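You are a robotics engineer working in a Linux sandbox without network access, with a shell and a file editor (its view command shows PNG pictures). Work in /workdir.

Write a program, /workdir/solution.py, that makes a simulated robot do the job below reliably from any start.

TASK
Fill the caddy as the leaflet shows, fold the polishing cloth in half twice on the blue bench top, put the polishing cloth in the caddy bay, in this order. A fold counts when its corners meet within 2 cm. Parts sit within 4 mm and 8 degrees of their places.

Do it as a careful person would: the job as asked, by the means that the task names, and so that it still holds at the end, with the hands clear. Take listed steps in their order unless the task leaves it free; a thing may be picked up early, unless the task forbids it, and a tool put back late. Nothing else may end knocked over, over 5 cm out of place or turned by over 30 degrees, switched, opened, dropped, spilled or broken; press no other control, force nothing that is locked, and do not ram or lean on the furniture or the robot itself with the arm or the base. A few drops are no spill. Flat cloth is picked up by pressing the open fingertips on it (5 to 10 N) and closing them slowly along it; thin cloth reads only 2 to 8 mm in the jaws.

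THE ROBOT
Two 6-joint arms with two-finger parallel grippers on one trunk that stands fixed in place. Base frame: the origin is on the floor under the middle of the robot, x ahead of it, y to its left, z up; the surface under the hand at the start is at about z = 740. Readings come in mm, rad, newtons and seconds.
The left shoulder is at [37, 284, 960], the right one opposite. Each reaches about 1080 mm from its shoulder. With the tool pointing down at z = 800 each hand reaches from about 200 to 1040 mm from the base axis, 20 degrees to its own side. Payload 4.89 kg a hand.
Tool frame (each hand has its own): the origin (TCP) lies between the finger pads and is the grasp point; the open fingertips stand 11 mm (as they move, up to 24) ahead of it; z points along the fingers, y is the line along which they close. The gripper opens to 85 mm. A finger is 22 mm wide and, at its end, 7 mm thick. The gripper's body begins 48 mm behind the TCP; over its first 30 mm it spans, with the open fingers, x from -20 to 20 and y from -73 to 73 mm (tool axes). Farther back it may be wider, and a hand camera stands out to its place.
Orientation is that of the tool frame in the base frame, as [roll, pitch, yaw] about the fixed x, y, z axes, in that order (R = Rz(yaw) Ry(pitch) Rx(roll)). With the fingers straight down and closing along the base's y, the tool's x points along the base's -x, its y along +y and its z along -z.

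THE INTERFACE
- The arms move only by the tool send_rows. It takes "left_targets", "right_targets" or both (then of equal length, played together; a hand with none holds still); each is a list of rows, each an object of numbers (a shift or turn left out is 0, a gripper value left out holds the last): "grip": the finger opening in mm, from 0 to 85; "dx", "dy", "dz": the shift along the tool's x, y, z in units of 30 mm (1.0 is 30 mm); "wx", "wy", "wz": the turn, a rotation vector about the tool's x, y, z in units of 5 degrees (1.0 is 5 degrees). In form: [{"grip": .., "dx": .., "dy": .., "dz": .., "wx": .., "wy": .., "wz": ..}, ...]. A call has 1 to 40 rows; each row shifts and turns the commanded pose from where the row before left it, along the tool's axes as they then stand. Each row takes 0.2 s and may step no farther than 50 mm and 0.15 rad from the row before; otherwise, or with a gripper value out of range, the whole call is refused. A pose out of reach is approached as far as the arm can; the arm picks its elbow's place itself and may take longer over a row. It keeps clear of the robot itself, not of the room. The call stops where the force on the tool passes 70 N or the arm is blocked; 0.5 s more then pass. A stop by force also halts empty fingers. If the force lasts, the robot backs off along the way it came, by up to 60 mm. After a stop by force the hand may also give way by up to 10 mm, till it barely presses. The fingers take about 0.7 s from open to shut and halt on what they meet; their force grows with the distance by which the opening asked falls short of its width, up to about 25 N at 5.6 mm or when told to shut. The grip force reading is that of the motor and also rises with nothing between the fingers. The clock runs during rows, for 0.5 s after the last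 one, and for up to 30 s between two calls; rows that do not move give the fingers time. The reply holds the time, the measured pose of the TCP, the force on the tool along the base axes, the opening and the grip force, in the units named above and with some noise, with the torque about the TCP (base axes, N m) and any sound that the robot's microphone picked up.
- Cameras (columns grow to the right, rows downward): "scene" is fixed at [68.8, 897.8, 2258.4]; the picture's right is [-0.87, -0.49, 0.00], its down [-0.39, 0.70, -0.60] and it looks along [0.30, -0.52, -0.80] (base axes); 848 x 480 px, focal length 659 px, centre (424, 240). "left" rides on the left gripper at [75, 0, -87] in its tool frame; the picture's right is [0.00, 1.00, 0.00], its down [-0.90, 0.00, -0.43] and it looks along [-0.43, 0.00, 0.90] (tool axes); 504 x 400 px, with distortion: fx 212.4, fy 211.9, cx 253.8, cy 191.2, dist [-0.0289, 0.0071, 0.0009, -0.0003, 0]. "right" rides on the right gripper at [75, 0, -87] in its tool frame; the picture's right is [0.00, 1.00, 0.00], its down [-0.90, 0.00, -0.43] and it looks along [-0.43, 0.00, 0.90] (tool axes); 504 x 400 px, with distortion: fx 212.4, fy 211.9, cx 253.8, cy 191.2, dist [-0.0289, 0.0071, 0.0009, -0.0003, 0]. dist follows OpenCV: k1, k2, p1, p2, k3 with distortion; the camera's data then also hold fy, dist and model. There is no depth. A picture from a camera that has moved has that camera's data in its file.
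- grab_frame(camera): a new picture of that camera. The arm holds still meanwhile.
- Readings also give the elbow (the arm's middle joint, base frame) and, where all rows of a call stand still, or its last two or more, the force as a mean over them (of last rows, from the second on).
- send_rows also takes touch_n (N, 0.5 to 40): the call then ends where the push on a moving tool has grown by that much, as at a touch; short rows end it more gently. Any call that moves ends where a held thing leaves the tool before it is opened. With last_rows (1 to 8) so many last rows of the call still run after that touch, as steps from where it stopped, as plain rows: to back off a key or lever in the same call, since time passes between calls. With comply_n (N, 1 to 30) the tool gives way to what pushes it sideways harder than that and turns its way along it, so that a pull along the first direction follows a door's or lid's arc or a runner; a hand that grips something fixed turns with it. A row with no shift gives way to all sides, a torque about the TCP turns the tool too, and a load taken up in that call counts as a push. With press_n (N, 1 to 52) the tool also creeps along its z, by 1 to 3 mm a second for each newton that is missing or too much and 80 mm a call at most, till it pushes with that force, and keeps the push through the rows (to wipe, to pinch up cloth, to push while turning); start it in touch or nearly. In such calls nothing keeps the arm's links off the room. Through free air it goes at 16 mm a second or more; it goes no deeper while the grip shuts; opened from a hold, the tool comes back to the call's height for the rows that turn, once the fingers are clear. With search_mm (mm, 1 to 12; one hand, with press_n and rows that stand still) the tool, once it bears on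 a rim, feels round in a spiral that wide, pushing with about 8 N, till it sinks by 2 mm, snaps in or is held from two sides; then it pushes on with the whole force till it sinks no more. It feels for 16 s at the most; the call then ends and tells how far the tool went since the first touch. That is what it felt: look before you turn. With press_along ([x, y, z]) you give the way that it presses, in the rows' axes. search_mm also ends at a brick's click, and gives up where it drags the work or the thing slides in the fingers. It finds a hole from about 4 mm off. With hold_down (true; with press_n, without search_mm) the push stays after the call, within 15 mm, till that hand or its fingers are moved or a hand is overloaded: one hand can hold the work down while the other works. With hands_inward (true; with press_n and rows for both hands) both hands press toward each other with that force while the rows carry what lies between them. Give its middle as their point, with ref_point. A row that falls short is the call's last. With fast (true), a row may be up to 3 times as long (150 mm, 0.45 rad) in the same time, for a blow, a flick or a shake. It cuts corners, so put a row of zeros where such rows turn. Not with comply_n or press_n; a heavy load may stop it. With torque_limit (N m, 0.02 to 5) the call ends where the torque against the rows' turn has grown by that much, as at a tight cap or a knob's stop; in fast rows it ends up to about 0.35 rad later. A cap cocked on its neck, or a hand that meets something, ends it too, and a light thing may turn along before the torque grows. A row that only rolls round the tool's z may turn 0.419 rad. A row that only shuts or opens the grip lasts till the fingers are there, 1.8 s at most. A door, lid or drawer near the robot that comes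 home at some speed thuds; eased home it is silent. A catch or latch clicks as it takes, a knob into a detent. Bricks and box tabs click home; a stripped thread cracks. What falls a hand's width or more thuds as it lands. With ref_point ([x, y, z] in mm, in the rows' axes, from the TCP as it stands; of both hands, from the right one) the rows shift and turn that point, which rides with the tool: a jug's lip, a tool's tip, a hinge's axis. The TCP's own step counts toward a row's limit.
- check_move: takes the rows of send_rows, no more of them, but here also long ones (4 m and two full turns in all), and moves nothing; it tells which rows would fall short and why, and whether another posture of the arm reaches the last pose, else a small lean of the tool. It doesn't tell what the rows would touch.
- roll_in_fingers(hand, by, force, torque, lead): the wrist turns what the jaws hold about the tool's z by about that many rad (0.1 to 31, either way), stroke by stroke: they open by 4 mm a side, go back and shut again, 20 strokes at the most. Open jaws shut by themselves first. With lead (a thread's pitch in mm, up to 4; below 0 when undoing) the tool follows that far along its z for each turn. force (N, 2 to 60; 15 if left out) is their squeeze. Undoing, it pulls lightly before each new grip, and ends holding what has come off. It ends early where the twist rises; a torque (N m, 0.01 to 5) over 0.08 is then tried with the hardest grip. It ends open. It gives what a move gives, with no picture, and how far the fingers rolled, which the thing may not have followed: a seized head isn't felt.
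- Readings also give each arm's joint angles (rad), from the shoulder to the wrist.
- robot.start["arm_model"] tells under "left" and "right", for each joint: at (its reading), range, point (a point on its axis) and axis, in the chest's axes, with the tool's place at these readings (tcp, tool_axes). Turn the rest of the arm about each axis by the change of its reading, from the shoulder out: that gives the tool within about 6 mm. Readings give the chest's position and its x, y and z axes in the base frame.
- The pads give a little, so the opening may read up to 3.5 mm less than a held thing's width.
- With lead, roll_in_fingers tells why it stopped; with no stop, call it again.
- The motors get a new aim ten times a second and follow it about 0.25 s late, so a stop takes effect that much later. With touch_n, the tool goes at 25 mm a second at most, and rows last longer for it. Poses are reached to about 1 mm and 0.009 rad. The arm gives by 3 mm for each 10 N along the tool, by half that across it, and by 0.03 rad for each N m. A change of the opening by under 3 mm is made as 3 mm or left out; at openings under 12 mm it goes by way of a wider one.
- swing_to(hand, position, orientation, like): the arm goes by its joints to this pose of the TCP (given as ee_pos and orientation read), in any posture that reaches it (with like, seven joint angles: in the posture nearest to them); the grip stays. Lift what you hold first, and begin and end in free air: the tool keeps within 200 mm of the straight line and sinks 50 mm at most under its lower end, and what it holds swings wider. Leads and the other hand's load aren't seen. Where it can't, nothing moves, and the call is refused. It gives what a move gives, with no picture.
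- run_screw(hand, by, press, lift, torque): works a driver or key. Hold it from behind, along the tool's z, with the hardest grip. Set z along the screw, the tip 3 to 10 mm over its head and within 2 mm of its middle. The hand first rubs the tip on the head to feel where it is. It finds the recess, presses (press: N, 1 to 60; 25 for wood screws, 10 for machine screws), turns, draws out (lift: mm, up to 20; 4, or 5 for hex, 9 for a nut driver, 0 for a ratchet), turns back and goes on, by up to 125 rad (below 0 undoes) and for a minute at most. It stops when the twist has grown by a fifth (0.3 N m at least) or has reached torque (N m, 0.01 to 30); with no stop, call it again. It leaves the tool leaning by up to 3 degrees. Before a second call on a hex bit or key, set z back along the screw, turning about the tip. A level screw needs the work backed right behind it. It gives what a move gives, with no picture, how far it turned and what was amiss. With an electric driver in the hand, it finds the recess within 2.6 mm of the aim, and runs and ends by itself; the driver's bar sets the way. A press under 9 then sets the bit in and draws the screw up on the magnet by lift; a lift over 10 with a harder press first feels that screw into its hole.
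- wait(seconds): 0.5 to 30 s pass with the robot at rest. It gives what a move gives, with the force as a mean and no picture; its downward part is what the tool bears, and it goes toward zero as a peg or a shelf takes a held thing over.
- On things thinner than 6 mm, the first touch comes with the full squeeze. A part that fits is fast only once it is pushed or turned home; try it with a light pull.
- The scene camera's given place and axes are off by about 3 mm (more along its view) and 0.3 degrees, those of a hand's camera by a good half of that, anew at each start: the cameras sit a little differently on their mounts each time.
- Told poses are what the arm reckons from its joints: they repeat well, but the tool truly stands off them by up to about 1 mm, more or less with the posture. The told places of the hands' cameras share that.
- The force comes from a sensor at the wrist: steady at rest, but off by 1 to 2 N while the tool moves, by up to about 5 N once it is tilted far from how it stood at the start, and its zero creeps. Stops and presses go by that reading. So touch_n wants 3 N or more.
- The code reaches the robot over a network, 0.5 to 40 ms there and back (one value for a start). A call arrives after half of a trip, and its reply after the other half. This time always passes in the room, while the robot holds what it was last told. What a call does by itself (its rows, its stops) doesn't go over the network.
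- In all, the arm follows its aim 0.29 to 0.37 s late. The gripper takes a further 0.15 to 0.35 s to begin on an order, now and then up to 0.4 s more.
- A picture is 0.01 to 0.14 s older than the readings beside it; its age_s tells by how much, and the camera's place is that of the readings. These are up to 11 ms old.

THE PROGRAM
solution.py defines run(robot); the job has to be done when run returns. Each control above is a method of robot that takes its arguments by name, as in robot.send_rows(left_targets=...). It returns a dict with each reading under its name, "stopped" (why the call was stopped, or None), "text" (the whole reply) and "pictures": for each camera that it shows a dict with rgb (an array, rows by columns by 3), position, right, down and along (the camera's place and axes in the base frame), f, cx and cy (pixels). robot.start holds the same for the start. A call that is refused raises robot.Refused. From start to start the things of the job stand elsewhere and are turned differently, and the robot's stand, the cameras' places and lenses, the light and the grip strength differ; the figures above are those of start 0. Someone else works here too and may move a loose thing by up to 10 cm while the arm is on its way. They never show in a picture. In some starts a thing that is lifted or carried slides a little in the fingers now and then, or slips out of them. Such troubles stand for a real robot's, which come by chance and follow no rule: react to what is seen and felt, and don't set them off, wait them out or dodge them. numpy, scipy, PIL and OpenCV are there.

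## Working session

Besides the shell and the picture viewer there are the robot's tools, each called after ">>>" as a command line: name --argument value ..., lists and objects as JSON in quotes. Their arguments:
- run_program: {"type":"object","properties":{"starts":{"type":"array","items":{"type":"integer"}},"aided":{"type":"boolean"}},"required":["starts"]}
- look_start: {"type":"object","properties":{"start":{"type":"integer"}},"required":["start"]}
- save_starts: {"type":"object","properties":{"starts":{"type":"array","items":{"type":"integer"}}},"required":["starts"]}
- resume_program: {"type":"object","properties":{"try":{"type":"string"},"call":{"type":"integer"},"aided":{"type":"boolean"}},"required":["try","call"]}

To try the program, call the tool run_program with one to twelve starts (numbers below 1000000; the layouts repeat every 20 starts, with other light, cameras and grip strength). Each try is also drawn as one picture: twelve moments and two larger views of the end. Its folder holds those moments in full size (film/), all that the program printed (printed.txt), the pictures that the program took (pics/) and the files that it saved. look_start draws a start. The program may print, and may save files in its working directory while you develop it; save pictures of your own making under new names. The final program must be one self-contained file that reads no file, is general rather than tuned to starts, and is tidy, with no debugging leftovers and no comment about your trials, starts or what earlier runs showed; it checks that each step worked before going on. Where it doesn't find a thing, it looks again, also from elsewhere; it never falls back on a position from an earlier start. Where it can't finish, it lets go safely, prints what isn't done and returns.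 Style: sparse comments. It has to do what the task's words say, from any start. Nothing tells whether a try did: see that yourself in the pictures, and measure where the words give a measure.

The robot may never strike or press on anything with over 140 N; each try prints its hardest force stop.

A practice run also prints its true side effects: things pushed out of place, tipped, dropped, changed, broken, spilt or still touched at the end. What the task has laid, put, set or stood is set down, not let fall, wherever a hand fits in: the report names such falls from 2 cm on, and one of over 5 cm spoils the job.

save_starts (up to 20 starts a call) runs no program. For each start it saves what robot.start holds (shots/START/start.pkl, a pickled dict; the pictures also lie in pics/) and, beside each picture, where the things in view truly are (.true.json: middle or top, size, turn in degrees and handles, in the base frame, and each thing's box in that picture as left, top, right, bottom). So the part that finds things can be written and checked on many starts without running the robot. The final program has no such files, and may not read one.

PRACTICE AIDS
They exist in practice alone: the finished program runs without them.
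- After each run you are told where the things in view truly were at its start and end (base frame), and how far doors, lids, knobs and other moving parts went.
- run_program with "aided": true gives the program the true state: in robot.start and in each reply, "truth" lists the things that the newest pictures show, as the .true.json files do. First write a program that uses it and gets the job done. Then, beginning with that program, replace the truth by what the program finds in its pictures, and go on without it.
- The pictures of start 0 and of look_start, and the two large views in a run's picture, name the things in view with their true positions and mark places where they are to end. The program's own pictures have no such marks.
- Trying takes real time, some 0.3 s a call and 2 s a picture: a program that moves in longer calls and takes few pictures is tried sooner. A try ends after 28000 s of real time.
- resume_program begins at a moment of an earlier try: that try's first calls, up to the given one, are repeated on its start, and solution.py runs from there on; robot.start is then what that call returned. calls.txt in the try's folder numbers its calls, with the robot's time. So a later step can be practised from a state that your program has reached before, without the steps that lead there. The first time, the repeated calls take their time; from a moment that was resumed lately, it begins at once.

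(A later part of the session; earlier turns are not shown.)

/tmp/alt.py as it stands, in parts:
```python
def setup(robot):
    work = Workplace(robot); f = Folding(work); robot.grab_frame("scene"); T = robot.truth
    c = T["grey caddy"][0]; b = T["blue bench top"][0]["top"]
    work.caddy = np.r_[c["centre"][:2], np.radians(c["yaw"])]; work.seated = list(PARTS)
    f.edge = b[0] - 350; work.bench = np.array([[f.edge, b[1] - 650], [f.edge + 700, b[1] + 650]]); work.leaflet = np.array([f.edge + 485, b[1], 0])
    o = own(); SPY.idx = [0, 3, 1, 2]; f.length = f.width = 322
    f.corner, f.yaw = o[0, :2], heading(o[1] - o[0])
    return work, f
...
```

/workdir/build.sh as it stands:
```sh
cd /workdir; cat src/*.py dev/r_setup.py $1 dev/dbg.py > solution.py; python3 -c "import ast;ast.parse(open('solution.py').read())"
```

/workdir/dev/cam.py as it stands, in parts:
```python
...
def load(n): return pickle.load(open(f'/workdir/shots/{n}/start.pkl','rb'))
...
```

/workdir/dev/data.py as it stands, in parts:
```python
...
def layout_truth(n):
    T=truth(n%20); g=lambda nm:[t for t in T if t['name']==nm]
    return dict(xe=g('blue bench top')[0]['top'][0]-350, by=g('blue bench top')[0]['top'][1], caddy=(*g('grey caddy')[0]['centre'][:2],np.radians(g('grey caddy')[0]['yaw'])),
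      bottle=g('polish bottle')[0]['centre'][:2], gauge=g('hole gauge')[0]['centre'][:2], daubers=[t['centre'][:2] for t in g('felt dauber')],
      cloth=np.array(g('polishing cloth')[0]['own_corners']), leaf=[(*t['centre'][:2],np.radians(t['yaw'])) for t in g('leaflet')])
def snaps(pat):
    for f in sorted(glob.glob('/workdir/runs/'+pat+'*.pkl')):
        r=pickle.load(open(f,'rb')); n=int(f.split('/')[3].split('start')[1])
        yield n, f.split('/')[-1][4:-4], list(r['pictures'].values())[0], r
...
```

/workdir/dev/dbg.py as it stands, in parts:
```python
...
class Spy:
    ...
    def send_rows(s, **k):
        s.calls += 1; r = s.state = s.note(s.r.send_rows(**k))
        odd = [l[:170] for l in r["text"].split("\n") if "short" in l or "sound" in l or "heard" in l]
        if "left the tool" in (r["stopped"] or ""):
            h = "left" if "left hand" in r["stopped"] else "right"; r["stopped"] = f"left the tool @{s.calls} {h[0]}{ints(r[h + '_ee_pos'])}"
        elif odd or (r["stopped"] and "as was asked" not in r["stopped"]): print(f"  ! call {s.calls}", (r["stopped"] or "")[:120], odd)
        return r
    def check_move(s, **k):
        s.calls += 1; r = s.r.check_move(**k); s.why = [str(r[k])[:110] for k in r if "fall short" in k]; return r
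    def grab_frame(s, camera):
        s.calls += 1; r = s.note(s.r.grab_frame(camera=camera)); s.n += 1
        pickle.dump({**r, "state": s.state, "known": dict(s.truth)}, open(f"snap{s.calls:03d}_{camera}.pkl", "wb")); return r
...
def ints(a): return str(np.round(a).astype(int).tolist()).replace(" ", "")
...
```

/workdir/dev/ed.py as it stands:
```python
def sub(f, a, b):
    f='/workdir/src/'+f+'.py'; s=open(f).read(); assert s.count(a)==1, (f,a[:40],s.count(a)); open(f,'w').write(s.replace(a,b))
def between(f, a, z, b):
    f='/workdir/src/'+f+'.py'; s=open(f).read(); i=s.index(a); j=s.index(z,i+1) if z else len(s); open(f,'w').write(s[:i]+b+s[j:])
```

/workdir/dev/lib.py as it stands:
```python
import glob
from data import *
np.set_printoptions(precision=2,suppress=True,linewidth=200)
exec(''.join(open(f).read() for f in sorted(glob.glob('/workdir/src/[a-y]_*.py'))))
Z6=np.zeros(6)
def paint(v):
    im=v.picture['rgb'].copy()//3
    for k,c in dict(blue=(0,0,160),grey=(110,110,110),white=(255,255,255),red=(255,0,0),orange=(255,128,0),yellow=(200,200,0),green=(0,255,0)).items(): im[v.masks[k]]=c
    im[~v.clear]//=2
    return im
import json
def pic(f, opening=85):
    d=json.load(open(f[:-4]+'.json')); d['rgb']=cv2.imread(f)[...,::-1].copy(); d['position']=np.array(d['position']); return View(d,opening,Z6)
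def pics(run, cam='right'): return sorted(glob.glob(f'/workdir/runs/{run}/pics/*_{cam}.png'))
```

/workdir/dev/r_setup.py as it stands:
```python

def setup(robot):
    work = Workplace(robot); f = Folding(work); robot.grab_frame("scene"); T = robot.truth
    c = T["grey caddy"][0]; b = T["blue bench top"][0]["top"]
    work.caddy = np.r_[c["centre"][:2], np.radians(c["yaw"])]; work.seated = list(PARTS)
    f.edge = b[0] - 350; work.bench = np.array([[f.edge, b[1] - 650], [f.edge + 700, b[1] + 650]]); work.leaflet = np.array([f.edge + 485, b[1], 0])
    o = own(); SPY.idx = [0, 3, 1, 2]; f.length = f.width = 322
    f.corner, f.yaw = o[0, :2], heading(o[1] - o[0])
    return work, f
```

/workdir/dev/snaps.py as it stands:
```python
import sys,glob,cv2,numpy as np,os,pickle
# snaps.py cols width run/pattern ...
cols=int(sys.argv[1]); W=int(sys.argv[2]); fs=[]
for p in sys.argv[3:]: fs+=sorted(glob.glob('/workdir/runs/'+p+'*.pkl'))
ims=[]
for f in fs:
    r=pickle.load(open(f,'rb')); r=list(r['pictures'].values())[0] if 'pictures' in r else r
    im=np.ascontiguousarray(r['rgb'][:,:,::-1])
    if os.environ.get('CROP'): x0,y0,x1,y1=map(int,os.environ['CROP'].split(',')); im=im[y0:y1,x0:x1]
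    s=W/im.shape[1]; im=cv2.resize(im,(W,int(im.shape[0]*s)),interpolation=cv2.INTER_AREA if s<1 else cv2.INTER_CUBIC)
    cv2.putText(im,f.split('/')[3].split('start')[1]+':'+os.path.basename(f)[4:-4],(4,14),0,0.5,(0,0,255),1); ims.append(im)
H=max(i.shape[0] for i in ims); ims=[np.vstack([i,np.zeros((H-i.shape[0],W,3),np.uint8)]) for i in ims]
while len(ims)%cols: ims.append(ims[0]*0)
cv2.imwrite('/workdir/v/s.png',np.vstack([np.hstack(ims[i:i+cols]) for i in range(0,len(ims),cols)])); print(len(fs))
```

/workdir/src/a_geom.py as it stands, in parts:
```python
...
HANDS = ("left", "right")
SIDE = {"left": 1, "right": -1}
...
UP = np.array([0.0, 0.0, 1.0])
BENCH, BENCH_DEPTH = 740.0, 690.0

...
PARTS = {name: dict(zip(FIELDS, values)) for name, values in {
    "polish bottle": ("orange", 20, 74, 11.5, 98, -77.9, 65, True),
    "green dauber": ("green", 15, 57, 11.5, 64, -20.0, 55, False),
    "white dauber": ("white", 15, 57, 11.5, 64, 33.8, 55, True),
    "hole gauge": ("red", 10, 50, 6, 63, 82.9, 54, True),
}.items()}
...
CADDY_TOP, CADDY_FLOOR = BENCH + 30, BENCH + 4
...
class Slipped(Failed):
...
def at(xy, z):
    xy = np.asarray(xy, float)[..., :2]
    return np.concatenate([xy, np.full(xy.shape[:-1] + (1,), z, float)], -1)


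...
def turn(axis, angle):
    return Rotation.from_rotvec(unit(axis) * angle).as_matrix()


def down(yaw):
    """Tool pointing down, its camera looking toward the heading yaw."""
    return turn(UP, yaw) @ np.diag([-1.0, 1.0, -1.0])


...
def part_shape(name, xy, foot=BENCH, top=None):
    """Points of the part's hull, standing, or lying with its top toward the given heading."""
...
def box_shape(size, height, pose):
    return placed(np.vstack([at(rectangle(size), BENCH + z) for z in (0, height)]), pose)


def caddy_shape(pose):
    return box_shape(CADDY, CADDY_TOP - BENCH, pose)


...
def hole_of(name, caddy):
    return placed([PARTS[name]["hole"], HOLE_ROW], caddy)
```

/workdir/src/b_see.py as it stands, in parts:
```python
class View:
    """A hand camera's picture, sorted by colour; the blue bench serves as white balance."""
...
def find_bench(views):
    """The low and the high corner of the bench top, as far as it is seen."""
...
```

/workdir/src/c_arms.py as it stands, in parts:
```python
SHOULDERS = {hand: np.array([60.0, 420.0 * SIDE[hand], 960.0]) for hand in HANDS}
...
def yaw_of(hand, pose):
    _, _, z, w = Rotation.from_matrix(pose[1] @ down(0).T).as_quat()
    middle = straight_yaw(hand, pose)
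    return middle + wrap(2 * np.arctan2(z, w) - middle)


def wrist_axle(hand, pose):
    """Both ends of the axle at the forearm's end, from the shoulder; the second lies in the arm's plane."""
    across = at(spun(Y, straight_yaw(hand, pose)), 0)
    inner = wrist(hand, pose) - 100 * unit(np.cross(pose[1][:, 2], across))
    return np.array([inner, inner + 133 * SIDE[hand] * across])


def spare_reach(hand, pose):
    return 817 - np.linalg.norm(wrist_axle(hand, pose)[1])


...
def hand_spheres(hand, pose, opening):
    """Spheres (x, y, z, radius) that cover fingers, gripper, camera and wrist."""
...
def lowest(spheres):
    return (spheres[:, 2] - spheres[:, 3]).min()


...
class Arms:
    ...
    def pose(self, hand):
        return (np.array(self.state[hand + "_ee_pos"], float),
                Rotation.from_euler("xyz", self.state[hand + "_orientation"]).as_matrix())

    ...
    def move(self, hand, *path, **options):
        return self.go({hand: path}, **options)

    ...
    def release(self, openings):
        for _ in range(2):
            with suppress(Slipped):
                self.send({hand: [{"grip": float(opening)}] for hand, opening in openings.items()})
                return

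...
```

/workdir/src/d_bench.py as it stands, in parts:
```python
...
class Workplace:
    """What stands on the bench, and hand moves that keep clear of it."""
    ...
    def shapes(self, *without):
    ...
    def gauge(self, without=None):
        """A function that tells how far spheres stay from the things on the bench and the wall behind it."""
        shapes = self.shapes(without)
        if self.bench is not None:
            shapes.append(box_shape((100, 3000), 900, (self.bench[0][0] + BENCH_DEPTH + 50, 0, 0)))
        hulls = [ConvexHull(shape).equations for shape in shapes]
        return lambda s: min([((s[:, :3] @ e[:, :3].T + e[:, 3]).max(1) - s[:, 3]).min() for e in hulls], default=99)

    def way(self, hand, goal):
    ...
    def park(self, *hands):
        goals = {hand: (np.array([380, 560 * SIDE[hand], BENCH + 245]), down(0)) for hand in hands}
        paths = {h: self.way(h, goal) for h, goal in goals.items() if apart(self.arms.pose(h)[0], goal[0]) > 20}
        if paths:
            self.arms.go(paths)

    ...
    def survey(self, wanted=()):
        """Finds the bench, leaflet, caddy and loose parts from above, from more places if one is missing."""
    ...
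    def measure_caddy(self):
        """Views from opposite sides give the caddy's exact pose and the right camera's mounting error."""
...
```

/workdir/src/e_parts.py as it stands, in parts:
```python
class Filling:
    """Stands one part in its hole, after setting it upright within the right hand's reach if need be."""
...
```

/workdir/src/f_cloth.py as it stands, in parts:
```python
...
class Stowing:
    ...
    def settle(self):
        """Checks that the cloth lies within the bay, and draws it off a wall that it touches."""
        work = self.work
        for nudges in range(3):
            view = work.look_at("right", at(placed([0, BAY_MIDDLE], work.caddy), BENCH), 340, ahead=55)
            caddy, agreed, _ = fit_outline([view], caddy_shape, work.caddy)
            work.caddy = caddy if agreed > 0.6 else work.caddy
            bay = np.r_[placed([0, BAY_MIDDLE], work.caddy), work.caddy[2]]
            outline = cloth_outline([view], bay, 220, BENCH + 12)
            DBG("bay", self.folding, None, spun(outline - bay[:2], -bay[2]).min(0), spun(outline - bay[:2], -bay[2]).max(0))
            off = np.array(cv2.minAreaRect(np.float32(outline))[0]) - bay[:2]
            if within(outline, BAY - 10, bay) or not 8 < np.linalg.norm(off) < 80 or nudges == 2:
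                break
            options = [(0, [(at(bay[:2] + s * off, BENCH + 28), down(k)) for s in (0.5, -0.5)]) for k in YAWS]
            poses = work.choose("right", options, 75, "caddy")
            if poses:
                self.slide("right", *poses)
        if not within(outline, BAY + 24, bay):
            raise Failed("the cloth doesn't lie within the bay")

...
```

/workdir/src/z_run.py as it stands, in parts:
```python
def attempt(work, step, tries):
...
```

```bash
cd /workdir && python3 - <<'E'
exec(open('dev/ed.py').read())
sub('f_cloth','not 8 < np.linalg.norm(off) < 80','not 6 < np.linalg.norm(off) < 80')
E
cat > dev/r_drop.py <<'E'
def run(robot):
    work = Workplace(robot); rng = np.random.default_rng(int(abs(robot.start["left_ee_pos"][1]) * 10))
    work.survey(); work.measure_caddy()
    for name in PARTS:
        f = Filling(work, name); todo = [rng.random() < 0.5 and "dauber" in name, True]
        def pick(hand, f=f, todo=todo, old=f.pick):
            stood = old(hand)
            print(f"[{SPY.calls}] {name[:5]} {hand[0]} stood {stood}", end="; ")
            if todo[1] and (hand == "right" or todo[0]):
                todo[1] = False
                p, R = work.arms.pose(hand); R2 = R @ turn([0, 1, 0], -0.6)
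                work.arms.move(hand, (p + 45 * UP, R), (p + 45 * UP, R2)); work.arms.release({hand: 85}); work.arms.move(hand, (p + 100 * UP, R))
                raise Slipped("dropped")
            return stood
        f.pick = pick
        if not attempt(work, f.run, 7): print("GAVE UP", name); break
    work.park(*HANDS); robot.grab_frame("scene")
E
sh build.sh dev/r_drop.py
```

```text
(no output)
```

>>> run_program --starts '[60,62,66,67,69,73]' --aided true

```text
start 60: the program ran to its end; ended at 324 s after 202 calls; force stops 0; side effects: none; picture: runs/047_start60/film.png
truly, at the start (base frame, mm): grey caddy middle [621.0, -315.0, 755.0], turned -143.0 degrees; polish bottle middle [828.0, -213.0, 789.0], turned -179.0 degrees; felt dauber middle [582.0, 395.0, 772.0], turned 178.0 degrees; felt dauber middle [685.0, 239.0, 772.0], turned -124.0 degrees; hole gauge middle [882.0, -277.0, 771.0], turned 75.0 degrees; polishing cloth middle [644.0, 53.0, 741.0], its own corners [[527.0, 245.0, 741.0], [455.0, -65.0, 741.0], [761.0, -134.0, 741.0], [834.0, 170.0, 742.0]], 99% lying open; blue bench top top [770.0, 0.0, 740.0], turned 90.0 degrees; caddy bay top [601.0, -290.0, 744.0], turned 37.0 degrees
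truly, at the end (base frame, mm): grey caddy middle [621.0, -315.0, 755.0], turned -143.0 degrees; polish bottle middle [604.0, -500.0, 760.0], turned 47.0 degrees; felt dauber middle [582.0, 395.0, 772.0], turned 178.0 degrees; felt dauber middle [685.0, 239.0, 772.0], turned -124.0 degrees; hole gauge middle [882.0, -277.0, 771.0], turned 75.0 degrees; polishing cloth middle [644.0, 53.0, 741.0], its own corners [[527.0, 245.0, 741.0], [455.0, -65.0, 741.0], [761.0, -134.0, 741.0], [834.0, 170.0, 742.0]], 99% lying open; blue bench top top [770.0, 0.0, 740.0], turned 90.0 degrees; caddy bay top [601.0, -289.0, 744.0], turned 37.0 degrees
[19] polis r stood True; trouble: dropped
[42] polis r stood False; trouble: left the tool @44 r[810,-247,883]
[64] polis r stood False; trouble: left the tool @66 r[812,-237,884]
trouble: the polish bottle isn't in the jaws
[106] polis r stood False;   ! call 114 stopped in row 7 (right hand): the arm was blocked (forearm on something outside); the commanded pose is now the measure []
trouble: stopped in row 7 (right hand): the arm was blocked (forearm on something outside); the commanded pose is now the measured one
  ! call 131 stopped in row 14 (right hand): the arm was blocked (forearm on something outside); the commanded pose is now the measur []
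trouble: stopped in row 14 (right hand): the arm was blocked (forearm on something outside); the commanded pose is now the measured one
[151] polis r stood False; trouble: left the tool @153 r[664,-546,886]
trouble: no room to grasp the polish bottle
trouble: no room to grasp the polish bottle
trouble: no room to grasp the polish bottle
GAVE UP polish bottle

start 62: the program ran to its end; ended at 450 s after 236 calls; force stops 0; side effects: none; picture: runs/047_start62/film.png
truly, at the start (base frame, mm): grey caddy middle [754.0, -399.0, 755.0], turned 88.0 degrees; polish bottle middle [827.0, -137.0, 789.0], turned 21.0 degrees; felt dauber middle [794.0, 311.0, 772.0], turned 8.0 degrees; felt dauber middle [867.0, 311.0, 772.0], turned 19.0 degrees; hole gauge middle [715.0, -220.0, 771.0], turned -31.0 degrees; polishing cloth middle [750.0, 79.0, 741.0], its own corners [[620.0, 263.0, 741.0], [569.0, -51.0, 741.0], [879.0, -100.0, 741.0], [932.0, 209.0, 742.0]], 99% lying open; blue bench top top [820.0, 50.0, 740.0], turned 90.0 degrees; caddy bay top [786.0, -401.0, 744.0], turned -92.0 degrees
truly, at the end (base frame, mm): grey caddy middle [753.0, -400.0, 755.0], turned 88.0 degrees; polish bottle middle [649.0, -474.0, 793.0], turned 69.0 degrees; felt dauber middle [651.0, -415.0, 776.0], turned -171.0 degrees; felt dauber middle [653.0, -363.0, 776.0], turned -120.0 degrees; hole gauge middle [655.0, -312.0, 775.0], turned 144.0 degrees; polishing cloth middle [750.0, 79.0, 741.0], its own corners [[620.0, 263.0, 741.0], [569.0, -51.0, 741.0], [880.0, -99.0, 741.0], [932.0, 209.0, 742.0]], 99% lying open; blue bench top top [820.0, 50.0, 740.0], turned 90.0 degrees; caddy bay top [785.0, -401.0, 744.0], turned -92.0 degrees
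[19] polis r stood True; trouble: dropped
[42] polis r stood False; trouble: left the tool @44 r[762,-176,885]
[64] polis r stood False; [75] polis r stood True; [89] green l stood True; trouble: left the tool @90 l[793,311,840]
[110] green l stood False; [122] green r stood True; [137] white l stood False; trouble: left the tool @138 l[900,326,812]
[158] white l stood False; [171] white r stood False; [182] white r stood True; [195] hole  r stood True; trouble: dropped
[216] hole  r stood False; [227] hole  r stood True;

start 66: the program ran to its end; ended at 563 s after 317 calls; force stops 0; side effects: none; picture: runs/047_start66/film.png
truly, at the start (base frame, mm): grey caddy middle [447.0, -310.0, 755.0], turned -89.0 degrees; polish bottle middle [712.0, -260.0, 789.0], turned 13.0 degrees; felt dauber middle [549.0, 336.0, 772.0], turned 166.0 degrees; felt dauber middle [614.0, 239.0, 772.0], turned -87.0 degrees; hole gauge middle [621.0, -276.0, 771.0], turned -91.0 degrees; polishing cloth middle [553.0, 57.0, 741.0], its own corners [[442.0, 253.0, 741.0], [360.0, -55.0, 741.0], [664.0, -133.0, 741.0], [746.0, 168.0, 742.0]], 99% lying open; blue bench top top [620.0, 0.0, 740.0], turned 90.0 degrees; caddy bay top [414.0, -311.0, 744.0], turned 91.0 degrees; leaflet middle [851.0, 86.0, 873.0], turned -89.0 degrees
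truly, at the end (base frame, mm): grey caddy middle [441.0, -306.0, 755.0], turned -90.0 degrees; polish bottle middle [542.0, -228.0, 793.0], turned 36.0 degrees; felt dauber middle [541.0, -285.0, 776.0], turned 77.0 degrees; felt dauber middle [541.0, -340.0, 776.0], turned 11.0 degrees; hole gauge middle [612.0, -305.0, 750.0], turned -11.0 degrees; polishing cloth middle [553.0, 57.0, 741.0], its own corners [[442.0, 253.0, 741.0], [360.0, -55.0, 741.0], [664.0, -133.0, 741.0], [746.0, 168.0, 742.0]], 99% lying open; blue bench top top [620.0, 0.0, 740.0], turned 90.0 degrees; caddy bay top [408.0, -306.0, 744.0], turned 90.0 degrees
[19] polis r stood True; trouble: dropped
[44] polis r stood False; trouble: left the tool @46 r[700,-292,911]
[66] polis r stood False; [77] polis r stood True; [91] green l stood True; trouble: left the tool @92 l[420,320,885]
[110] green r stood True; trouble: dropped
[132] green r stood False; [144] green r stood True; [158] white r stood True;   ! call 159  ['right hand out of reach, approached as far as the arm can: row 5 (row 5: joint 3 at its end (1 is at the shoulder); short by 2.0 mm and 0.07 rad)']
trouble: a pose is out of reach
trouble: left the tool @162 r[631,-264,926]
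[180] white r stood False; [191] white r stood True; trouble: the fingers met something beside the hole gauge
trouble: the fingers met something beside the hole gauge
trouble: the fingers met something beside the hole gauge
trouble: the fingers met something beside the hole gauge
trouble: the fingers met something beside the hole gauge
trouble: the fingers met something beside the hole gauge
trouble: the fingers met something beside the hole gauge
GAVE UP hole gauge

start 67: the program ran to its end; ended at 411 s after 229 calls; force stops 0; side effects: none; picture: runs/047_start67/film.png
truly, at the start (base frame, mm): grey caddy middle [599.0, -231.0, 755.0], turned -62.0 degrees; polish bottle middle [901.0, -98.0, 789.0], turned 137.0 degrees; felt dauber middle [763.0, 364.0, 772.0], turned -79.0 degrees; felt dauber middle [840.0, 361.0, 772.0], turned -126.0 degrees; hole gauge middle [797.0, -82.0, 771.0], turned -82.0 degrees; polishing cloth middle [644.0, 174.0, 741.0], its own corners [[528.0, 367.0, 741.0], [454.0, 58.0, 741.0], [759.0, -14.0, 741.0], [835.0, 290.0, 742.0]], 99% lying open; blue bench top top [770.0, 100.0, 740.0], turned 90.0 degrees; caddy bay top [570.0, -247.0, 744.0], turned 118.0 degrees; leaflet middle [987.0, 161.0, 873.0], turned -93.0 degrees
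truly, at the end (base frame, mm): grey caddy middle [599.0, -231.0, 755.0], turned -62.0 degrees; polish bottle middle [652.0, -116.0, 793.0], turned 153.0 degrees; felt dauber middle [679.0, -167.0, 776.0], turned -123.0 degrees; felt dauber middle [704.0, -214.0, 776.0], turned 172.0 degrees; hole gauge middle [726.0, -258.0, 775.0], turned -101.0 degrees; polishing cloth middle [644.0, 174.0, 741.0], its own corners [[528.0, 367.0, 741.0], [454.0, 58.0, 741.0], [759.0, -14.0, 741.0], [835.0, 290.0, 742.0]], 99% lying open; blue bench top top [770.0, 100.0, 740.0], turned 90.0 degrees; caddy bay top [570.0, -247.0, 744.0], turned 118.0 degrees
[19] polis r stood True; trouble: dropped
[42] polis r stood False; [53] polis r stood True; [67] green l stood True; trouble: dropped
[89] green l stood False; [101] green r stood True; [115] white l stood True; [126] white r stood True; trouble: dropped
[147] white r stood False; [158] white r stood True; [171] hole  r stood True; trouble: dropped
[194] hole  r stood False;   ! call 196 stopped in row 21 (right hand): the arm was blocked (forearm on something outside); the commanded pose is now the measur []
trouble: stopped in row 21 (right hand): the arm was blocked (forearm on something outside); the commanded pose is now the measured one
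  ! call 199 stopped in row 5 (right hand): the arm was blocked (forearm on something outside); the commanded pose is now the measure []
trouble: stopped in row 5 (right hand): the arm was blocked (forearm on something outside); the commanded pose is now the measured one
[220] hole  r stood True;

start 69: the program ran to its end; ended at 534 s after 255 calls; force stops 0; side effects: none; picture: runs/047_start69/film.png
truly, at the start (base frame, mm): grey caddy middle [482.0, -293.0, 755.0], turned -84.0 degrees; polish bottle middle [691.0, -334.0, 789.0], turned 14.0 degrees; felt dauber middle [458.0, 276.0, 772.0], turned -20.0 degrees; felt dauber middle [711.0, 218.0, 772.0], turned 33.0 degrees; hole gauge middle [718.0, -420.0, 771.0], turned 155.0 degrees; polishing cloth middle [602.0, 13.0, 741.0], its own corners [[479.0, 201.0, 741.0], [417.0, -110.0, 741.0], [724.0, -170.0, 741.0], [790.0, 135.0, 742.0]], 99% lying open; blue bench top top [670.0, -50.0, 740.0], turned 90.0 degrees; caddy bay top [450.0, -296.0, 744.0], turned 96.0 degrees; leaflet middle [874.0, -103.0, 873.0], turned -88.0 degrees
truly, at the end (base frame, mm): grey caddy middle [475.0, -277.0, 755.0], turned -88.0 degrees; polish bottle middle [574.0, -195.0, 793.0], turned 31.0 degrees; felt dauber middle [575.0, -254.0, 776.0], turned -32.0 degrees; felt dauber middle [576.0, -307.0, 776.0], turned -57.0 degrees; hole gauge middle [578.0, -356.0, 775.0], turned 56.0 degrees; polishing cloth middle [602.0, 13.0, 741.0], its own corners [[479.0, 201.0, 741.0], [417.0, -110.0, 741.0], [724.0, -170.0, 741.0], [790.0, 135.0, 742.0]], 99% lying open; blue bench top top [670.0, -50.0, 740.0], turned 90.0 degrees; caddy bay top [443.0, -278.0, 744.0], turned 92.0 degrees
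[19] polis r stood True; trouble: dropped
[42] polis r stood False; trouble: left the tool @44 r[686,-356,879]
[64] polis r stood False; [75] polis r stood True; [83] follow 0.94 0.09 [-0.7  7.3] 
[89] green r stood True; trouble: dropped
[110] green r stood False; [122] green r stood True; [137] white l stood True; [148] white r stood True; trouble: dropped
[169] white r stood False; [181] white r stood True; [195] hole  r stood True; trouble: dropped
[216] hole  r stood False; [227] hole  r stood True; trouble: left the tool @228 r[619,-617,885]
[245] hole  r stood True;

start 73: the program ran to its end; ended at 355 s after 199 calls; force stops 0; side effects: none; picture: runs/047_start73/film.png
truly, at the start (base frame, mm): grey caddy middle [558.0, -399.0, 755.0], turned 39.0 degrees; polish bottle middle [814.0, -302.0, 789.0], turned 77.0 degrees; felt dauber middle [646.0, 219.0, 772.0], turned -90.0 degrees; felt dauber middle [720.0, 272.0, 772.0], turned -116.0 degrees; hole gauge middle [790.0, -239.0, 771.0], turned -109.0 degrees; polishing cloth middle [604.0, 25.0, 741.0], its own corners [[479.0, 212.0, 741.0], [420.0, -101.0, 741.0], [729.0, -157.0, 741.0], [789.0, 150.0, 742.0]], 99% lying open; blue bench top top [720.0, -50.0, 740.0], turned 90.0 degrees; caddy bay top [579.0, -424.0, 744.0], turned -141.0 degrees
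truly, at the end (base frame, mm): grey caddy middle [558.0, -399.0, 755.0], turned 39.0 degrees; polish bottle middle [433.0, -372.0, 793.0], turned 50.0 degrees; felt dauber middle [479.0, -333.0, 776.0], turned -51.0 degrees; felt dauber middle [521.0, -299.0, 776.0], turned -78.0 degrees; hole gauge middle [558.0, -270.0, 775.0], turned -100.0 degrees; polishing cloth middle [604.0, 25.0, 741.0], its own corners [[479.0, 212.0, 741.0], [420.0, -101.0, 741.0], [729.0, -157.0, 741.0], [789.0, 150.0, 742.0]], 99% lying open; blue bench top top [720.0, -50.0, 740.0], turned 90.0 degrees; caddy bay top [578.0, -424.0, 744.0], turned -141.0 degrees
[19] polis r stood True; trouble: dropped
[42] polis r stood False; [53] polis r stood True; [66] green r stood True;   ! call 67  ['right hand out of reach, approached as far as the arm can: row 5 (row 5: joint 3 at its end (1 is at the shoulder); short by 1.0 mm and 0.122 rad)']
trouble: a pose is out of reach
[88] green r stood True; [102] white l stood True; [113] white r stood True; trouble: dropped
[134] white r stood False; [145] white r stood True; [158] hole  r stood True; trouble: dropped
[179] hole  r stood False; [190] hole  r stood True;
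```

```bash
cd /workdir/dev; python3 - <<'E'
from lib import *
print([ (np.round(load(n)['chest position'],1).tolist(), np.round(load(n)['chest axes'][0],3).tolist()) for n in range(0,20,4)])
m=load(0)['arm_model']['right']; print(m if not isinstance(m,dict) else {k:(v if k!='joints' else [(j['range'],j['point']) for j in v]) for k,v in m.items()})
for n,tag,p,r in snaps('047_start66/snap'):
    if 196<int(tag[:3])<235:
        g=r['known']['hole gauge'][0]; print(tag,np.round(r['right_ee_pos']),np.round(r['right_orientation'],2),g['centre'],g['yaw'],g['tilt'])
E
cd ..; python3 dev/snaps.py 3 504 '047_start66/snap20[0-5]' '047_start66/snap22[0-4]'
```

```text
[([-0.2, 0.0, 960.0], [1.0, 0.0, 0.0]), ([-0.1, 0.2, 960.2], [1.0, 0.0, 0.0]), ([0.1, 0.2, 960.0], [1.0, 0.0, 0.0]), ([0.1, 0.0, 959.6], [1.0, 0.0, 0.0]), ([-0.0, -0.0, 959.9], [1.0, 0.0, 0.0])]
{'at': [-0.03211, -0.04555, 0.0, 1.7736, 1.72788, 1.5708, -0.03211], 'range': [[-2.96706, 2.96706], [-1.65806, 1.95477], [0.0, 0.0], [0.03491, 2.86234], [-1.15192, 4.76475], [-2.96706, 2.96706], [-3.05433, 3.05433]], 'point': [[60.0, -420.0, 0.0], [64.4, -282.1, 0.0], [64.4, -282.1, 0.0], [40.9, -412.4, 424.6], [427.9, -424.8, 363.1], [431.9, -297.9, 363.1], [531.9, -301.1, 263.1]], 'axis': [[0.0, 0.0, 1.0], [0.0321, 0.9995, 0.0], [0.0, 0.0, 0.0], [0.0321, 0.9995, 0.0], [-0.0321, -0.9995, 0.0], [-0.9995, 0.0321, 0.0004], [-0.0004, 0.0001, -1.0]], 'slides': [False, False, False, False, False, False, False], 'tcp': [531.8, -301.1, 121.1], 'tool_axes': [[-1.0, -0.0001, 0.0004], [-0.0001, 1.0, 0.0001], [-0.0004, 0.0001, -1.0]]}
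3Traceback (most recent call last):
  File "<stdin>", line 6, in <module>
KeyError: 'right_ee_pos'
```

View /workdir/v/s.png

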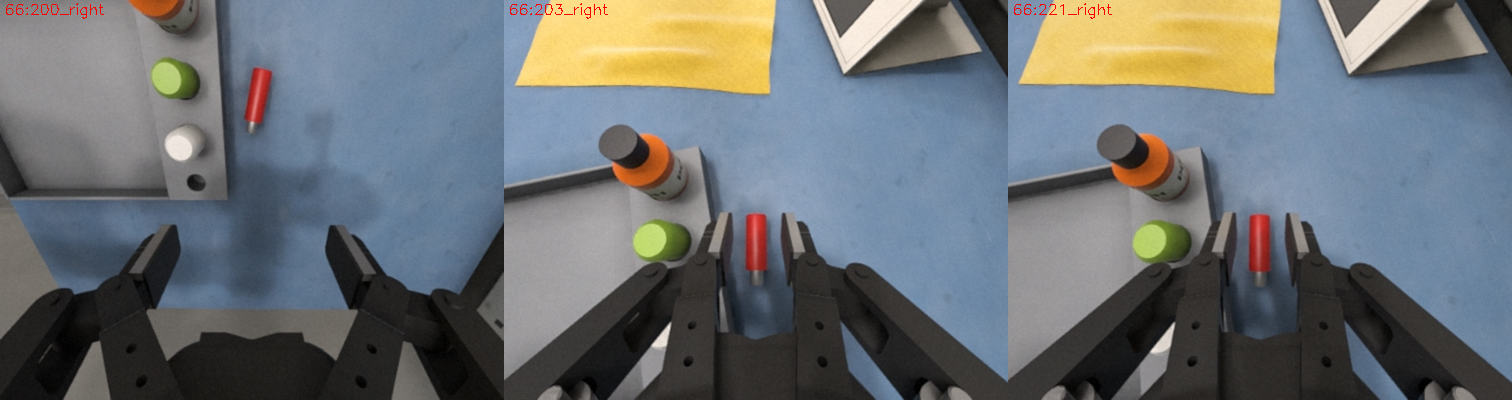

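```bash
cd /workdir/dev; python3 - <<'E'
from lib import *
def pose(s,h='right'): return np.array(s[h+'_ee_pos']),Rotation.from_euler('xyz',s[h+'_orientation']).as_matrix()
for n,tag,p,r in snaps('047_start66/snap203'):
    K=r['known']; g=K['hole gauge'][0]; c=K['grey caddy'][0]; cad=np.r_[c['centre'][:2],np.radians(c['yaw'])]
    P,R=pose(r['state']); print(P,R[:,2],g['centre'],r['state']['right_opening'])
    S=hand_spheres('right',(P-70*UP,R),48)
    for nm,sh in [('caddy',caddy_shape(cad))]+[(k,part_shape(k,hole_of(k,cad),CADDY_FLOOR)) for k in list(PARTS)[:3]]:
        e=ConvexHull(sh).equations; d=(S[:,:3]@e[:,:3].T+e[:,3]).max(1)-S[:,3]; print(nm,d.min().round(1),d.argmin())
    print(lowest(S))
E
sed -n 202,208p ../runs/047_start66/calls.txt | tr '\n' ';'; grep -n "^11[0-5] \|^13[01] " ../runs/047_start60/calls.txt | tr '\n' ';'; ls ../runs/047_start60/film ../runs/047_start67/film | tr '\n' ' '; grep  "^19[4-9] " ../runs/047_start67/calls.txt | tr '\n' ';'
```

```text
[ 613.1 -305.   839.4] [ 0.14  0.63 -0.76] [612.0, -305.0, 750.0] 30.4
caddy -5.6 9
polish bottle 47.6 8
green dauber 10.8 11
white dauber -3.2 12
747.5365558088871
202 372.9 s send_rows;203 372.9 s grab_frame;204 376.4 s send_rows;205 377.2 s send_rows;206 378.6 s send_rows;207 380.9 s send_rows;208 383.6 s send_rows;110:110 185.1 s send_rows;111:111 187.2 s send_rows;112:112 187.2 s grab_frame;113:113 187.3 s check_move;114:114 189.1 s send_rows;115:115 189.9 s send_rows;130:130 214.0 s check_move;131:131 218.0 s send_rows;../runs/047_start60/film: 00_0s.png 01_24s.png 02_44s.png 03_71s.png 04_92s.png 05_114s.png 06_139s.png 07_169s.png 08_201s.png 09_253s.png 10_305s.png 11_324s.png  ../runs/047_start67/film: 00_0s.png 01_30s.png 02_50s.png 03_75s.png 04_101s.png 05_131s.png 06_155s.png 07_198s.png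 08_248s.png 09_309s.png 10_366s.png 11_411s.png 194 351.5 s send_rows;195 351.6 s check_move;196 356.2 s send_rows;197 357.0 s send_rows;198 357.1 s check_move;199 358.4 s send_rows;
```

```bash
cd /workdir && cat > dev/r_show.py <<'E'
def run(robot):
    s = robot.start; print({k: np.round(s["right_" + k], 2).tolist() for k in ("ee_pos", "orientation", "joint angles", "elbow")})
    robot.grab_frame("scene")
E
sh build.sh dev/r_show.py
```

```text
(no output)
```

>>> resume_program --try "047_start67" --call 196

```text
start 67: the program ran to its end; ended at 356 s after 1 calls; force stops 0; side effects: pk gauge is still touched; picture: runs/048_start67/film.png
truly, at the start (base frame, mm): grey caddy middle [599.0, -231.0, 755.0], turned -62.0 degrees; polish bottle middle [901.0, -98.0, 789.0], turned 137.0 degrees; felt dauber middle [763.0, 364.0, 772.0], turned -79.0 degrees; felt dauber middle [840.0, 361.0, 772.0], turned -126.0 degrees; hole gauge middle [797.0, -82.0, 771.0], turned -82.0 degrees; polishing cloth middle [644.0, 174.0, 741.0], its own corners [[528.0, 367.0, 741.0], [454.0, 58.0, 741.0], [759.0, -14.0, 741.0], [835.0, 290.0, 742.0]], 99% lying open; blue bench top top [770.0, 100.0, 740.0], turned 90.0 degrees; caddy bay top [570.0, -247.0, 744.0], turned 118.0 degrees; leaflet middle [987.0, 161.0, 873.0], turned -93.0 degrees
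truly, at the end (base frame, mm): grey caddy middle [599.0, -231.0, 755.0], turned -62.0 degrees; polish bottle middle [652.0, -116.0, 793.0], turned 153.0 degrees; felt dauber middle [679.0, -167.0, 776.0], turned -123.0 degrees; felt dauber middle [704.0, -214.0, 776.0], turned 172.0 degrees; hole gauge middle [666.0, -392.0, 922.0], turned -84.0 degrees; polishing cloth middle [644.0, 174.0, 741.0], its own corners [[528.0, 367.0, 741.0], [454.0, 58.0, 741.0], [759.0, -14.0, 741.0], [835.0, 290.0, 742.0]], 99% lying open; blue bench top top [770.0, 100.0, 740.0], turned 90.0 degrees; caddy bay top [570.0, -247.0, 744.0], turned 118.0 degrees
{'ee_pos': [675.1, -407.7, 925.7], 'orientation': [3.14, -0.75, 2.1], 'joint angles': [-0.38, 0.63, 0.0, 1.31, 1.31, 1.13, 0.52], 'elbow': [295.0, -505.0, 1304.0]}
```

>>> resume_program --try "047_start60" --call 114

```text
start 60: the program ran to its end; ended at 189 s after 1 calls; force stops 0; side effects: none; picture: runs/049_start60/film.png
truly, at the start (base frame, mm): grey caddy middle [621.0, -315.0, 755.0], turned -143.0 degrees; polish bottle middle [828.0, -213.0, 789.0], turned -179.0 degrees; felt dauber middle [582.0, 395.0, 772.0], turned 178.0 degrees; felt dauber middle [685.0, 239.0, 772.0], turned -124.0 degrees; hole gauge middle [882.0, -277.0, 771.0], turned 75.0 degrees; polishing cloth middle [644.0, 53.0, 741.0], its own corners [[527.0, 245.0, 741.0], [455.0, -65.0, 741.0], [761.0, -134.0, 741.0], [834.0, 170.0, 742.0]], 99% lying open; blue bench top top [770.0, 0.0, 740.0], turned 90.0 degrees; caddy bay top [601.0, -290.0, 744.0], turned 37.0 degrees
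truly, at the end (base frame, mm): grey caddy middle [621.0, -315.0, 755.0], turned -143.0 degrees; polish bottle middle [641.0, -578.0, 760.0], turned 15.0 degrees; felt dauber middle [582.0, 395.0, 772.0], turned 178.0 degrees; felt dauber middle [685.0, 239.0, 772.0], turned -124.0 degrees; hole gauge middle [882.0, -277.0, 771.0], turned 75.0 degrees; polishing cloth middle [644.0, 53.0, 741.0], its own corners [[527.0, 245.0, 741.0], [455.0, -65.0, 741.0], [761.0, -134.0, 741.0], [834.0, 170.0, 742.0]], 99% lying open; blue bench top top [770.0, 0.0, 740.0], turned 90.0 degrees; caddy bay top [601.0, -290.0, 744.0], turned 37.0 degrees
{'ee_pos': [653.2, -621.5, 896.0], 'orientation': [-3.14, -0.29, 1.84], 'joint angles': [-0.61, 0.52, 0.0, 1.53, 1.82, 1.39, 0.66], 'elbow': [235.0, -535.2, 1330.0]}
```

```bash
cd /workdir && python3 - <<'E'
import cv2,glob,numpy as np
ims=[cv2.imread(sorted(glob.glob(f'runs/{r}/pics/*scene.png'))[-1]) for r in ('048_start67','049_start60')]
cv2.imwrite('v/s.png',np.hstack([cv2.resize(i[0:300,300:848],None,fx=1.4,fy=1.4) for i in ims]))
E
```

```text
(no output)
```

View /workdir/v/s.png

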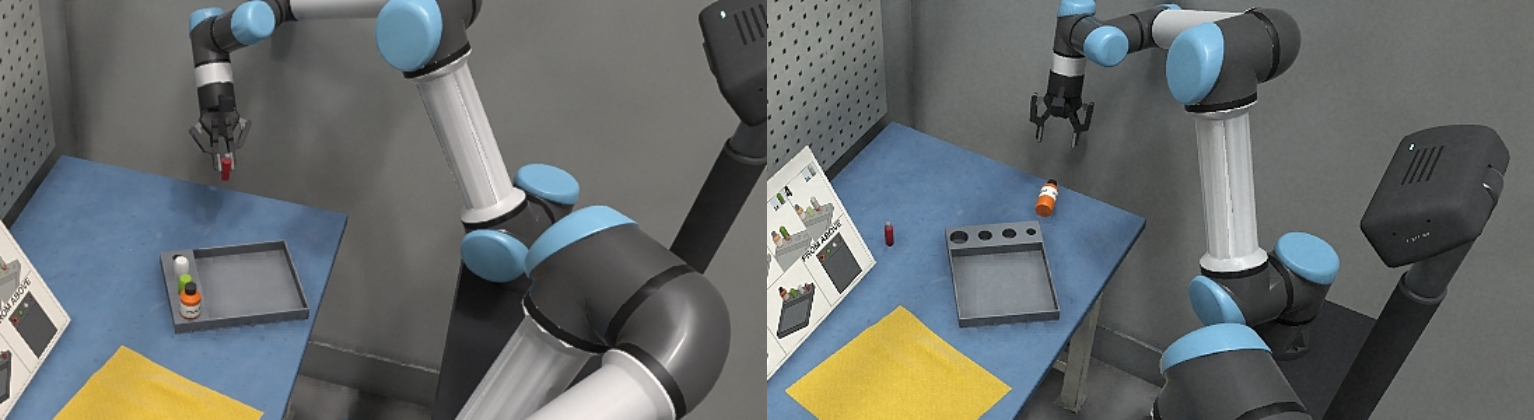

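```bash
cd /workdir/dev; python3 - <<'E'
from lib import *
for p,o,by in (([675.1,-407.7,925.7],[3.14,-.75,2.1],100),([653.2,-621.5,896.0],[-3.14,-.29,1.84],0)):
    pose=(np.array(p),Rotation.from_euler('xyz',o).as_matrix()); print(SHOULDERS['right']+wrist_axle('right',pose), by-650)
for h in HANDS:
    pose=(np.array([380, 560 * SIDE[h], BENCH + 245]), down(0)); print('park',SHOULDERS[h]+wrist_axle(h,pose))
    pose=(np.array([620, 470 * SIDE[h], BENCH + 360]), down(0.9)); print('survey',SHOULDERS[h]+wrist_axle(h,pose))
print([(layout_truth(n)['by'],layout_truth(n)['xe']) for n in range(20)])
for n in range(20):
    d=sorted(glob.glob(f'/workdir/runs/0[234]*_start*/snap00[0-9]_left.pkl'))
    d=[f for f in d if int(f.split('/')[3].split('start')[1])%20==n]
    if d:
        run=d[-1].split('/')[3]; V=[View(p,85,Z6) for _,t,p,r in list(snaps(run+'/snap'))[:4]]; print(n,(find_bench(V)-[layout_truth(n)['xe'],layout_truth(n)['by']]).ravel(),end='; ')
E
cd ..; python3 - <<'E'
import cv2,numpy as np,glob
ims=[cv2.resize(cv2.imread(sorted(glob.glob(f'shots/{n}/pics/*scene.png'))[0]),None,fx=.75,fy=.75) for n in (0,7,11,13)]
cv2.imwrite('v/s.png',np.vstack([np.hstack(ims[:2]),np.hstack(ims[2:])]))
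E
```

```text
[[ 682.81 -520.85 1161.71]
 [ 634.36 -644.71 1161.71]] -550
[[ 592.31 -632.03 1150.45]
 [ 515.76 -740.79 1150.45]] -650
park [[ 310.55  488.05 1227.  ]
 [ 214.86  580.42 1227.  ]]
survey [[ 525.33  437.8  1342.  ]
 [ 482.5   563.71 1342.  ]]
park [[ 310.55 -488.05 1227.  ]
 [ 214.86 -580.42 1227.  ]]
survey [[ 525.33 -437.8  1342.  ]
 [ 482.5  -563.71 1342.  ]]
[(0.0, 420.0), (0.0, 420.0), (50.0, 470.0), (50.0, 420.0), (100.0, 320.0), (50.0, 320.0), (0.0, 270.0), (100.0, 420.0), (0.0, 320.0), (-50.0, 320.0), (-50.0, 370.0), (-50.0, 320.0), (50.0, 270.0), (-50.0, 370.0), (0.0, 320.0), (-50.0, 370.0), (50.0, 320.0), (-50.0, 270.0), (0.0, 320.0), (100.0, 370.0)]
0 [  -5. -645.  700.  645.]; 1 [   0. -645.  700.  650.]; 2 [  -5.   -645.    699.18  650.  ]; 3 [  -5. -645.  700.  650.]; 4 [   0. -645.  695.  645.]; 5 [   0. -640.  700.  650.]; 6 [   0. -640.  700.  645.]; 7 [  -5. -645.  695.  640.]; 8 [   0. -645.  700.  645.]; 9 [   0. -645.  695.  645.]; 10 [   0. -645.  700.  650.]; 11 [   0. -640.  705.  645.]; 12 [   0. -645.  700.  650.]; 13 [   0. -640.  695.  650.]; 14 [   0. -645.  695.  645.]; 15 [   0. -650.  700.  645.]; Traceback (most recent call last):
  File "<stdin>", line 12, in <module>
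  File "<string>", line 247, in find_bench
  File "<string>", line 190, in share
  File "<string>", line 164, in project
KeyError: 'dist'
```

View /workdir/v/s.png

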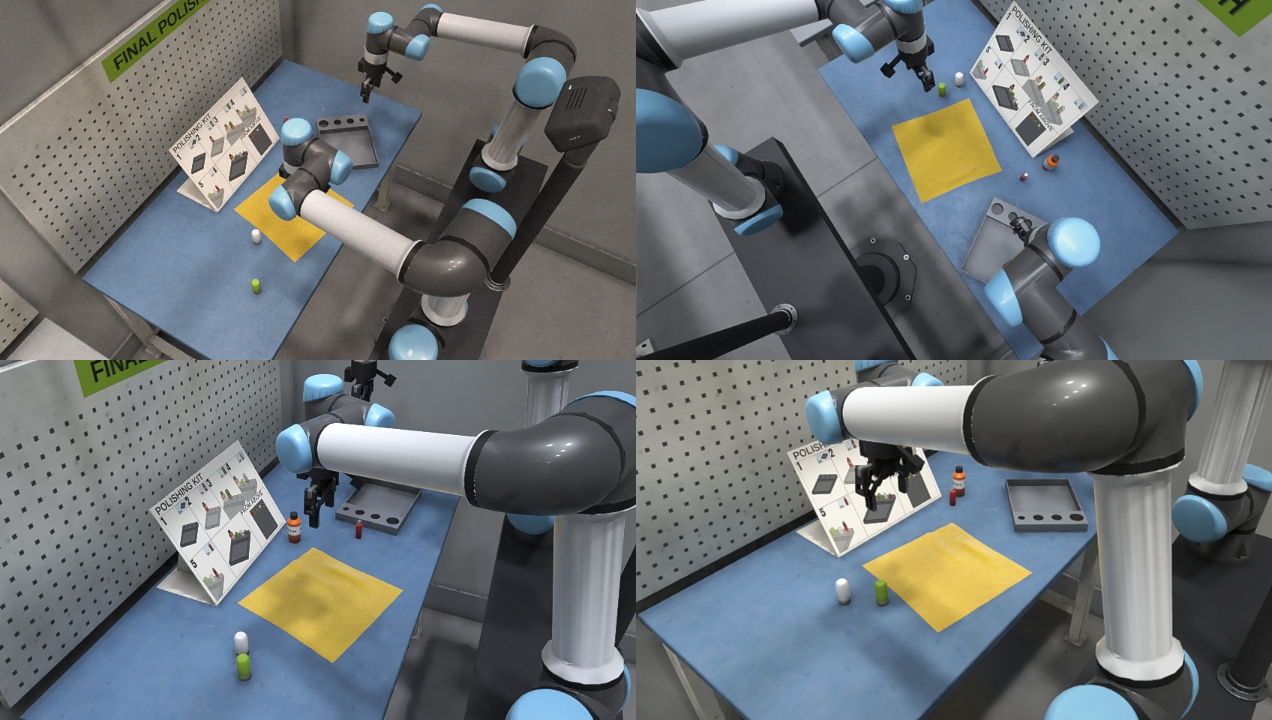

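```bash
cd /workdir && python3 - <<'E'
exec(open('dev/ed.py').read())
sub('a_geom','BENCH, BENCH_DEPTH = 740.0, 690.0','BENCH, BENCH_DEPTH, SIDE_ROOM = 740.0, 690.0, 155.0')
sub('d_bench','''the things on the bench and the wall behind it."""''','''the things on the bench and the walls around it."""''')
sub('d_bench','''            shapes.append(box_shape((100, 3000), 900, (self.bench[0][0] + BENCH_DEPTH + 50, 0, 0)))
''','''            (front, right), (_, left) = self.bench
            shapes.append(box_shape((100, 3000), 900, (front + BENCH_DEPTH + 50, 0, 0)))
            shapes += [box_shape((3000, 100), 900, (0, y, 0)) for y in (right - SIDE_ROOM - 50, left + SIDE_ROOM + 50)]
''')
E
cd dev; cat >> lib.py <<'E'
def pose(s,h='right'): return np.array(s[h+'_ee_pos']),Rotation.from_euler('xyz',s[h+'_orientation']).as_matrix()
E
python3 - <<'E'
from lib import *
for pat in ('047_start66/snap15','047_start73/snap06'):
    for n,tag,p,r in snaps(pat):
        P=pose(r['state']); q=r['state']['right_joint angles']; print(n,tag,P[0],P[1][:,2],round(spare_reach('right',P)), round(817-np.sqrt(425**2+392**2+2*425*392*np.cos(q[3]))),q, round(yaw_of('right',P),2))
E
```

```text
66 152_right [ 449.3 -343.9  963.2] [ 0. -0. -1.] 450 450 [-0.15, -0.187, 0.0, 2.213, 2.028, 1.573, 1.403] -1.55
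66 154_right [613.2 162.5 902.6] [-0. -0. -1.] 100 100 [0.642, 0.833, 0.0, 1.0, 1.827, 1.569, 2.215] -1.57
66 156_right [613.9 241.  845. ] [-0.01 -0.   -1.  ] 53 54 [0.717, 1.054, 0.0, 0.73, 1.778, 1.569, 2.29] -1.57
73 060_right [ 530.5 -421.4  963.3] [ 0. -0. -1.] 390 391 [-0.291, 0.003, 0.0, 2.046, 2.054, 1.573, 2.161] -2.45
73 062_right [612.4 155.5 903.9] [-0.01 -0.   -1.  ] 104 105 [0.637, 0.817, 0.0, 1.025, 1.834, 1.569, 2.738] -2.1
73 064_right [645.  219.8 844.7] [ 0.  0. -1.] 50 50 [0.675, 1.066, 0.0, 0.707, 1.775, 1.571, 2.768] -2.09
```

```bash
cd /workdir && cat > dev/r_x.py <<'E'
def run(robot):
    work, f = setup(robot); work.seated = ["polish bottle"]; work.holder = "right"; arms = work.arms
    work.places = {"white dauber": np.array([720., 272]), "hole gauge": np.array([790., -239])}
    goal = (at(hole_of("green dauber", work.caddy), 850), down(work.caddy[2] + np.pi))
    path = work.way("right", goal)
    print([(ints(p), round(yaw_of("right", (p, R)), 2), int(spare_reach("right", (p, R)))) for p, R in path])
    rows = arms.rows({"right": path}, 35, 0.14)
    print(robot.check_move(right_targets=rows["right"])["text"][:400])
    r = robot.r.send_rows(right_targets=rows["right"]); print(r["text"][:500])
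E
sh build.sh dev/r_x.py
```

```text
(no output)
```

>>> resume_program --try "047_start73" --call 66 --aided true

```text
start 73: the program ran to its end; ended at 121 s after 3 calls; force stops 0; side effects: pk coarse is still touched; picture: runs/050_start73/film.png
truly, at the start (base frame, mm): grey caddy middle [558.0, -399.0, 755.0], turned 39.0 degrees; polish bottle middle [814.0, -302.0, 789.0], turned 77.0 degrees; felt dauber middle [646.0, 219.0, 772.0], turned -90.0 degrees; felt dauber middle [720.0, 272.0, 772.0], turned -116.0 degrees; hole gauge middle [790.0, -239.0, 771.0], turned -109.0 degrees; polishing cloth middle [604.0, 25.0, 741.0], its own corners [[479.0, 212.0, 741.0], [420.0, -101.0, 741.0], [729.0, -157.0, 741.0], [789.0, 150.0, 742.0]], 99% lying open; blue bench top top [720.0, -50.0, 740.0], turned 90.0 degrees; caddy bay top [579.0, -424.0, 744.0], turned -141.0 degrees
truly, at the end (base frame, mm): grey caddy middle [558.0, -399.0, 755.0], turned 39.0 degrees; polish bottle middle [433.0, -372.0, 793.0], turned 50.0 degrees; felt dauber middle [481.0, -334.0, 826.0], turned -110.0 degrees; felt dauber middle [720.0, 272.0, 772.0], turned -116.0 degrees; hole gauge middle [790.0, -239.0, 771.0], turned -109.0 degrees; polishing cloth middle [604.0, 25.0, 741.0], its own corners [[479.0, 212.0, 741.0], [420.0, -101.0, 741.0], [729.0, -157.0, 741.0], [789.0, 150.0, 742.0]], 99% lying open; blue bench top top [720.0, -50.0, 740.0], turned 90.0 degrees; caddy bay top [578.0, -424.0, 744.0], turned -141.0 degrees
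[('[645,220,860]', np.float64(-2.09), 48), ('[645,220,885]', np.float64(-2.09), 43), ('[621,140,885]', np.float64(-2.15), 115), ('[598,61,885]', np.float64(-2.2), 185), ('[574,-18,885]', np.float64(-2.25), 253), ('[550,-97,885]', np.float64(-2.3), 316), ('[527,-176,885]', np.float64(-2.36), 374), ('[503,-255,885]', np.float64(-2.41), 425), ('[479,-334,885]', np.float64(-2.46), 467), ('[479,-334,885]', np.float64(-2.46), 467), ('[479,-334,850]', np.float64(-2.46), 482)]
every row is in reach
time: 121.1
left_ee_pos: [380.4, 561.3, 985.0]
left_orientation: [-3.141, 0.0, -3.14]
left_force: [0.6, -0.6, -0.8]
left_wrist_torque: [0.07, 0.06, 0.0]
left_opening: 85.1
left_grip_force: 0.1
left_joint angles: [-0.808, -0.349, 0.0, 2.264, 1.915, 1.571, -0.806]
left_elbow: [-36.1, 310.0, 1359.2]
right_ee_pos: [481.3, -334.0, 848.6]
right_orientation: [3.142, -0.002, 0.686]
right_force: [-1.0, 0.2, -1.2]
right_wrist_torque: [0.0, -0.13, 0.02]
right_opening: 29.6
right_grip_force: 34.0
right_join
```

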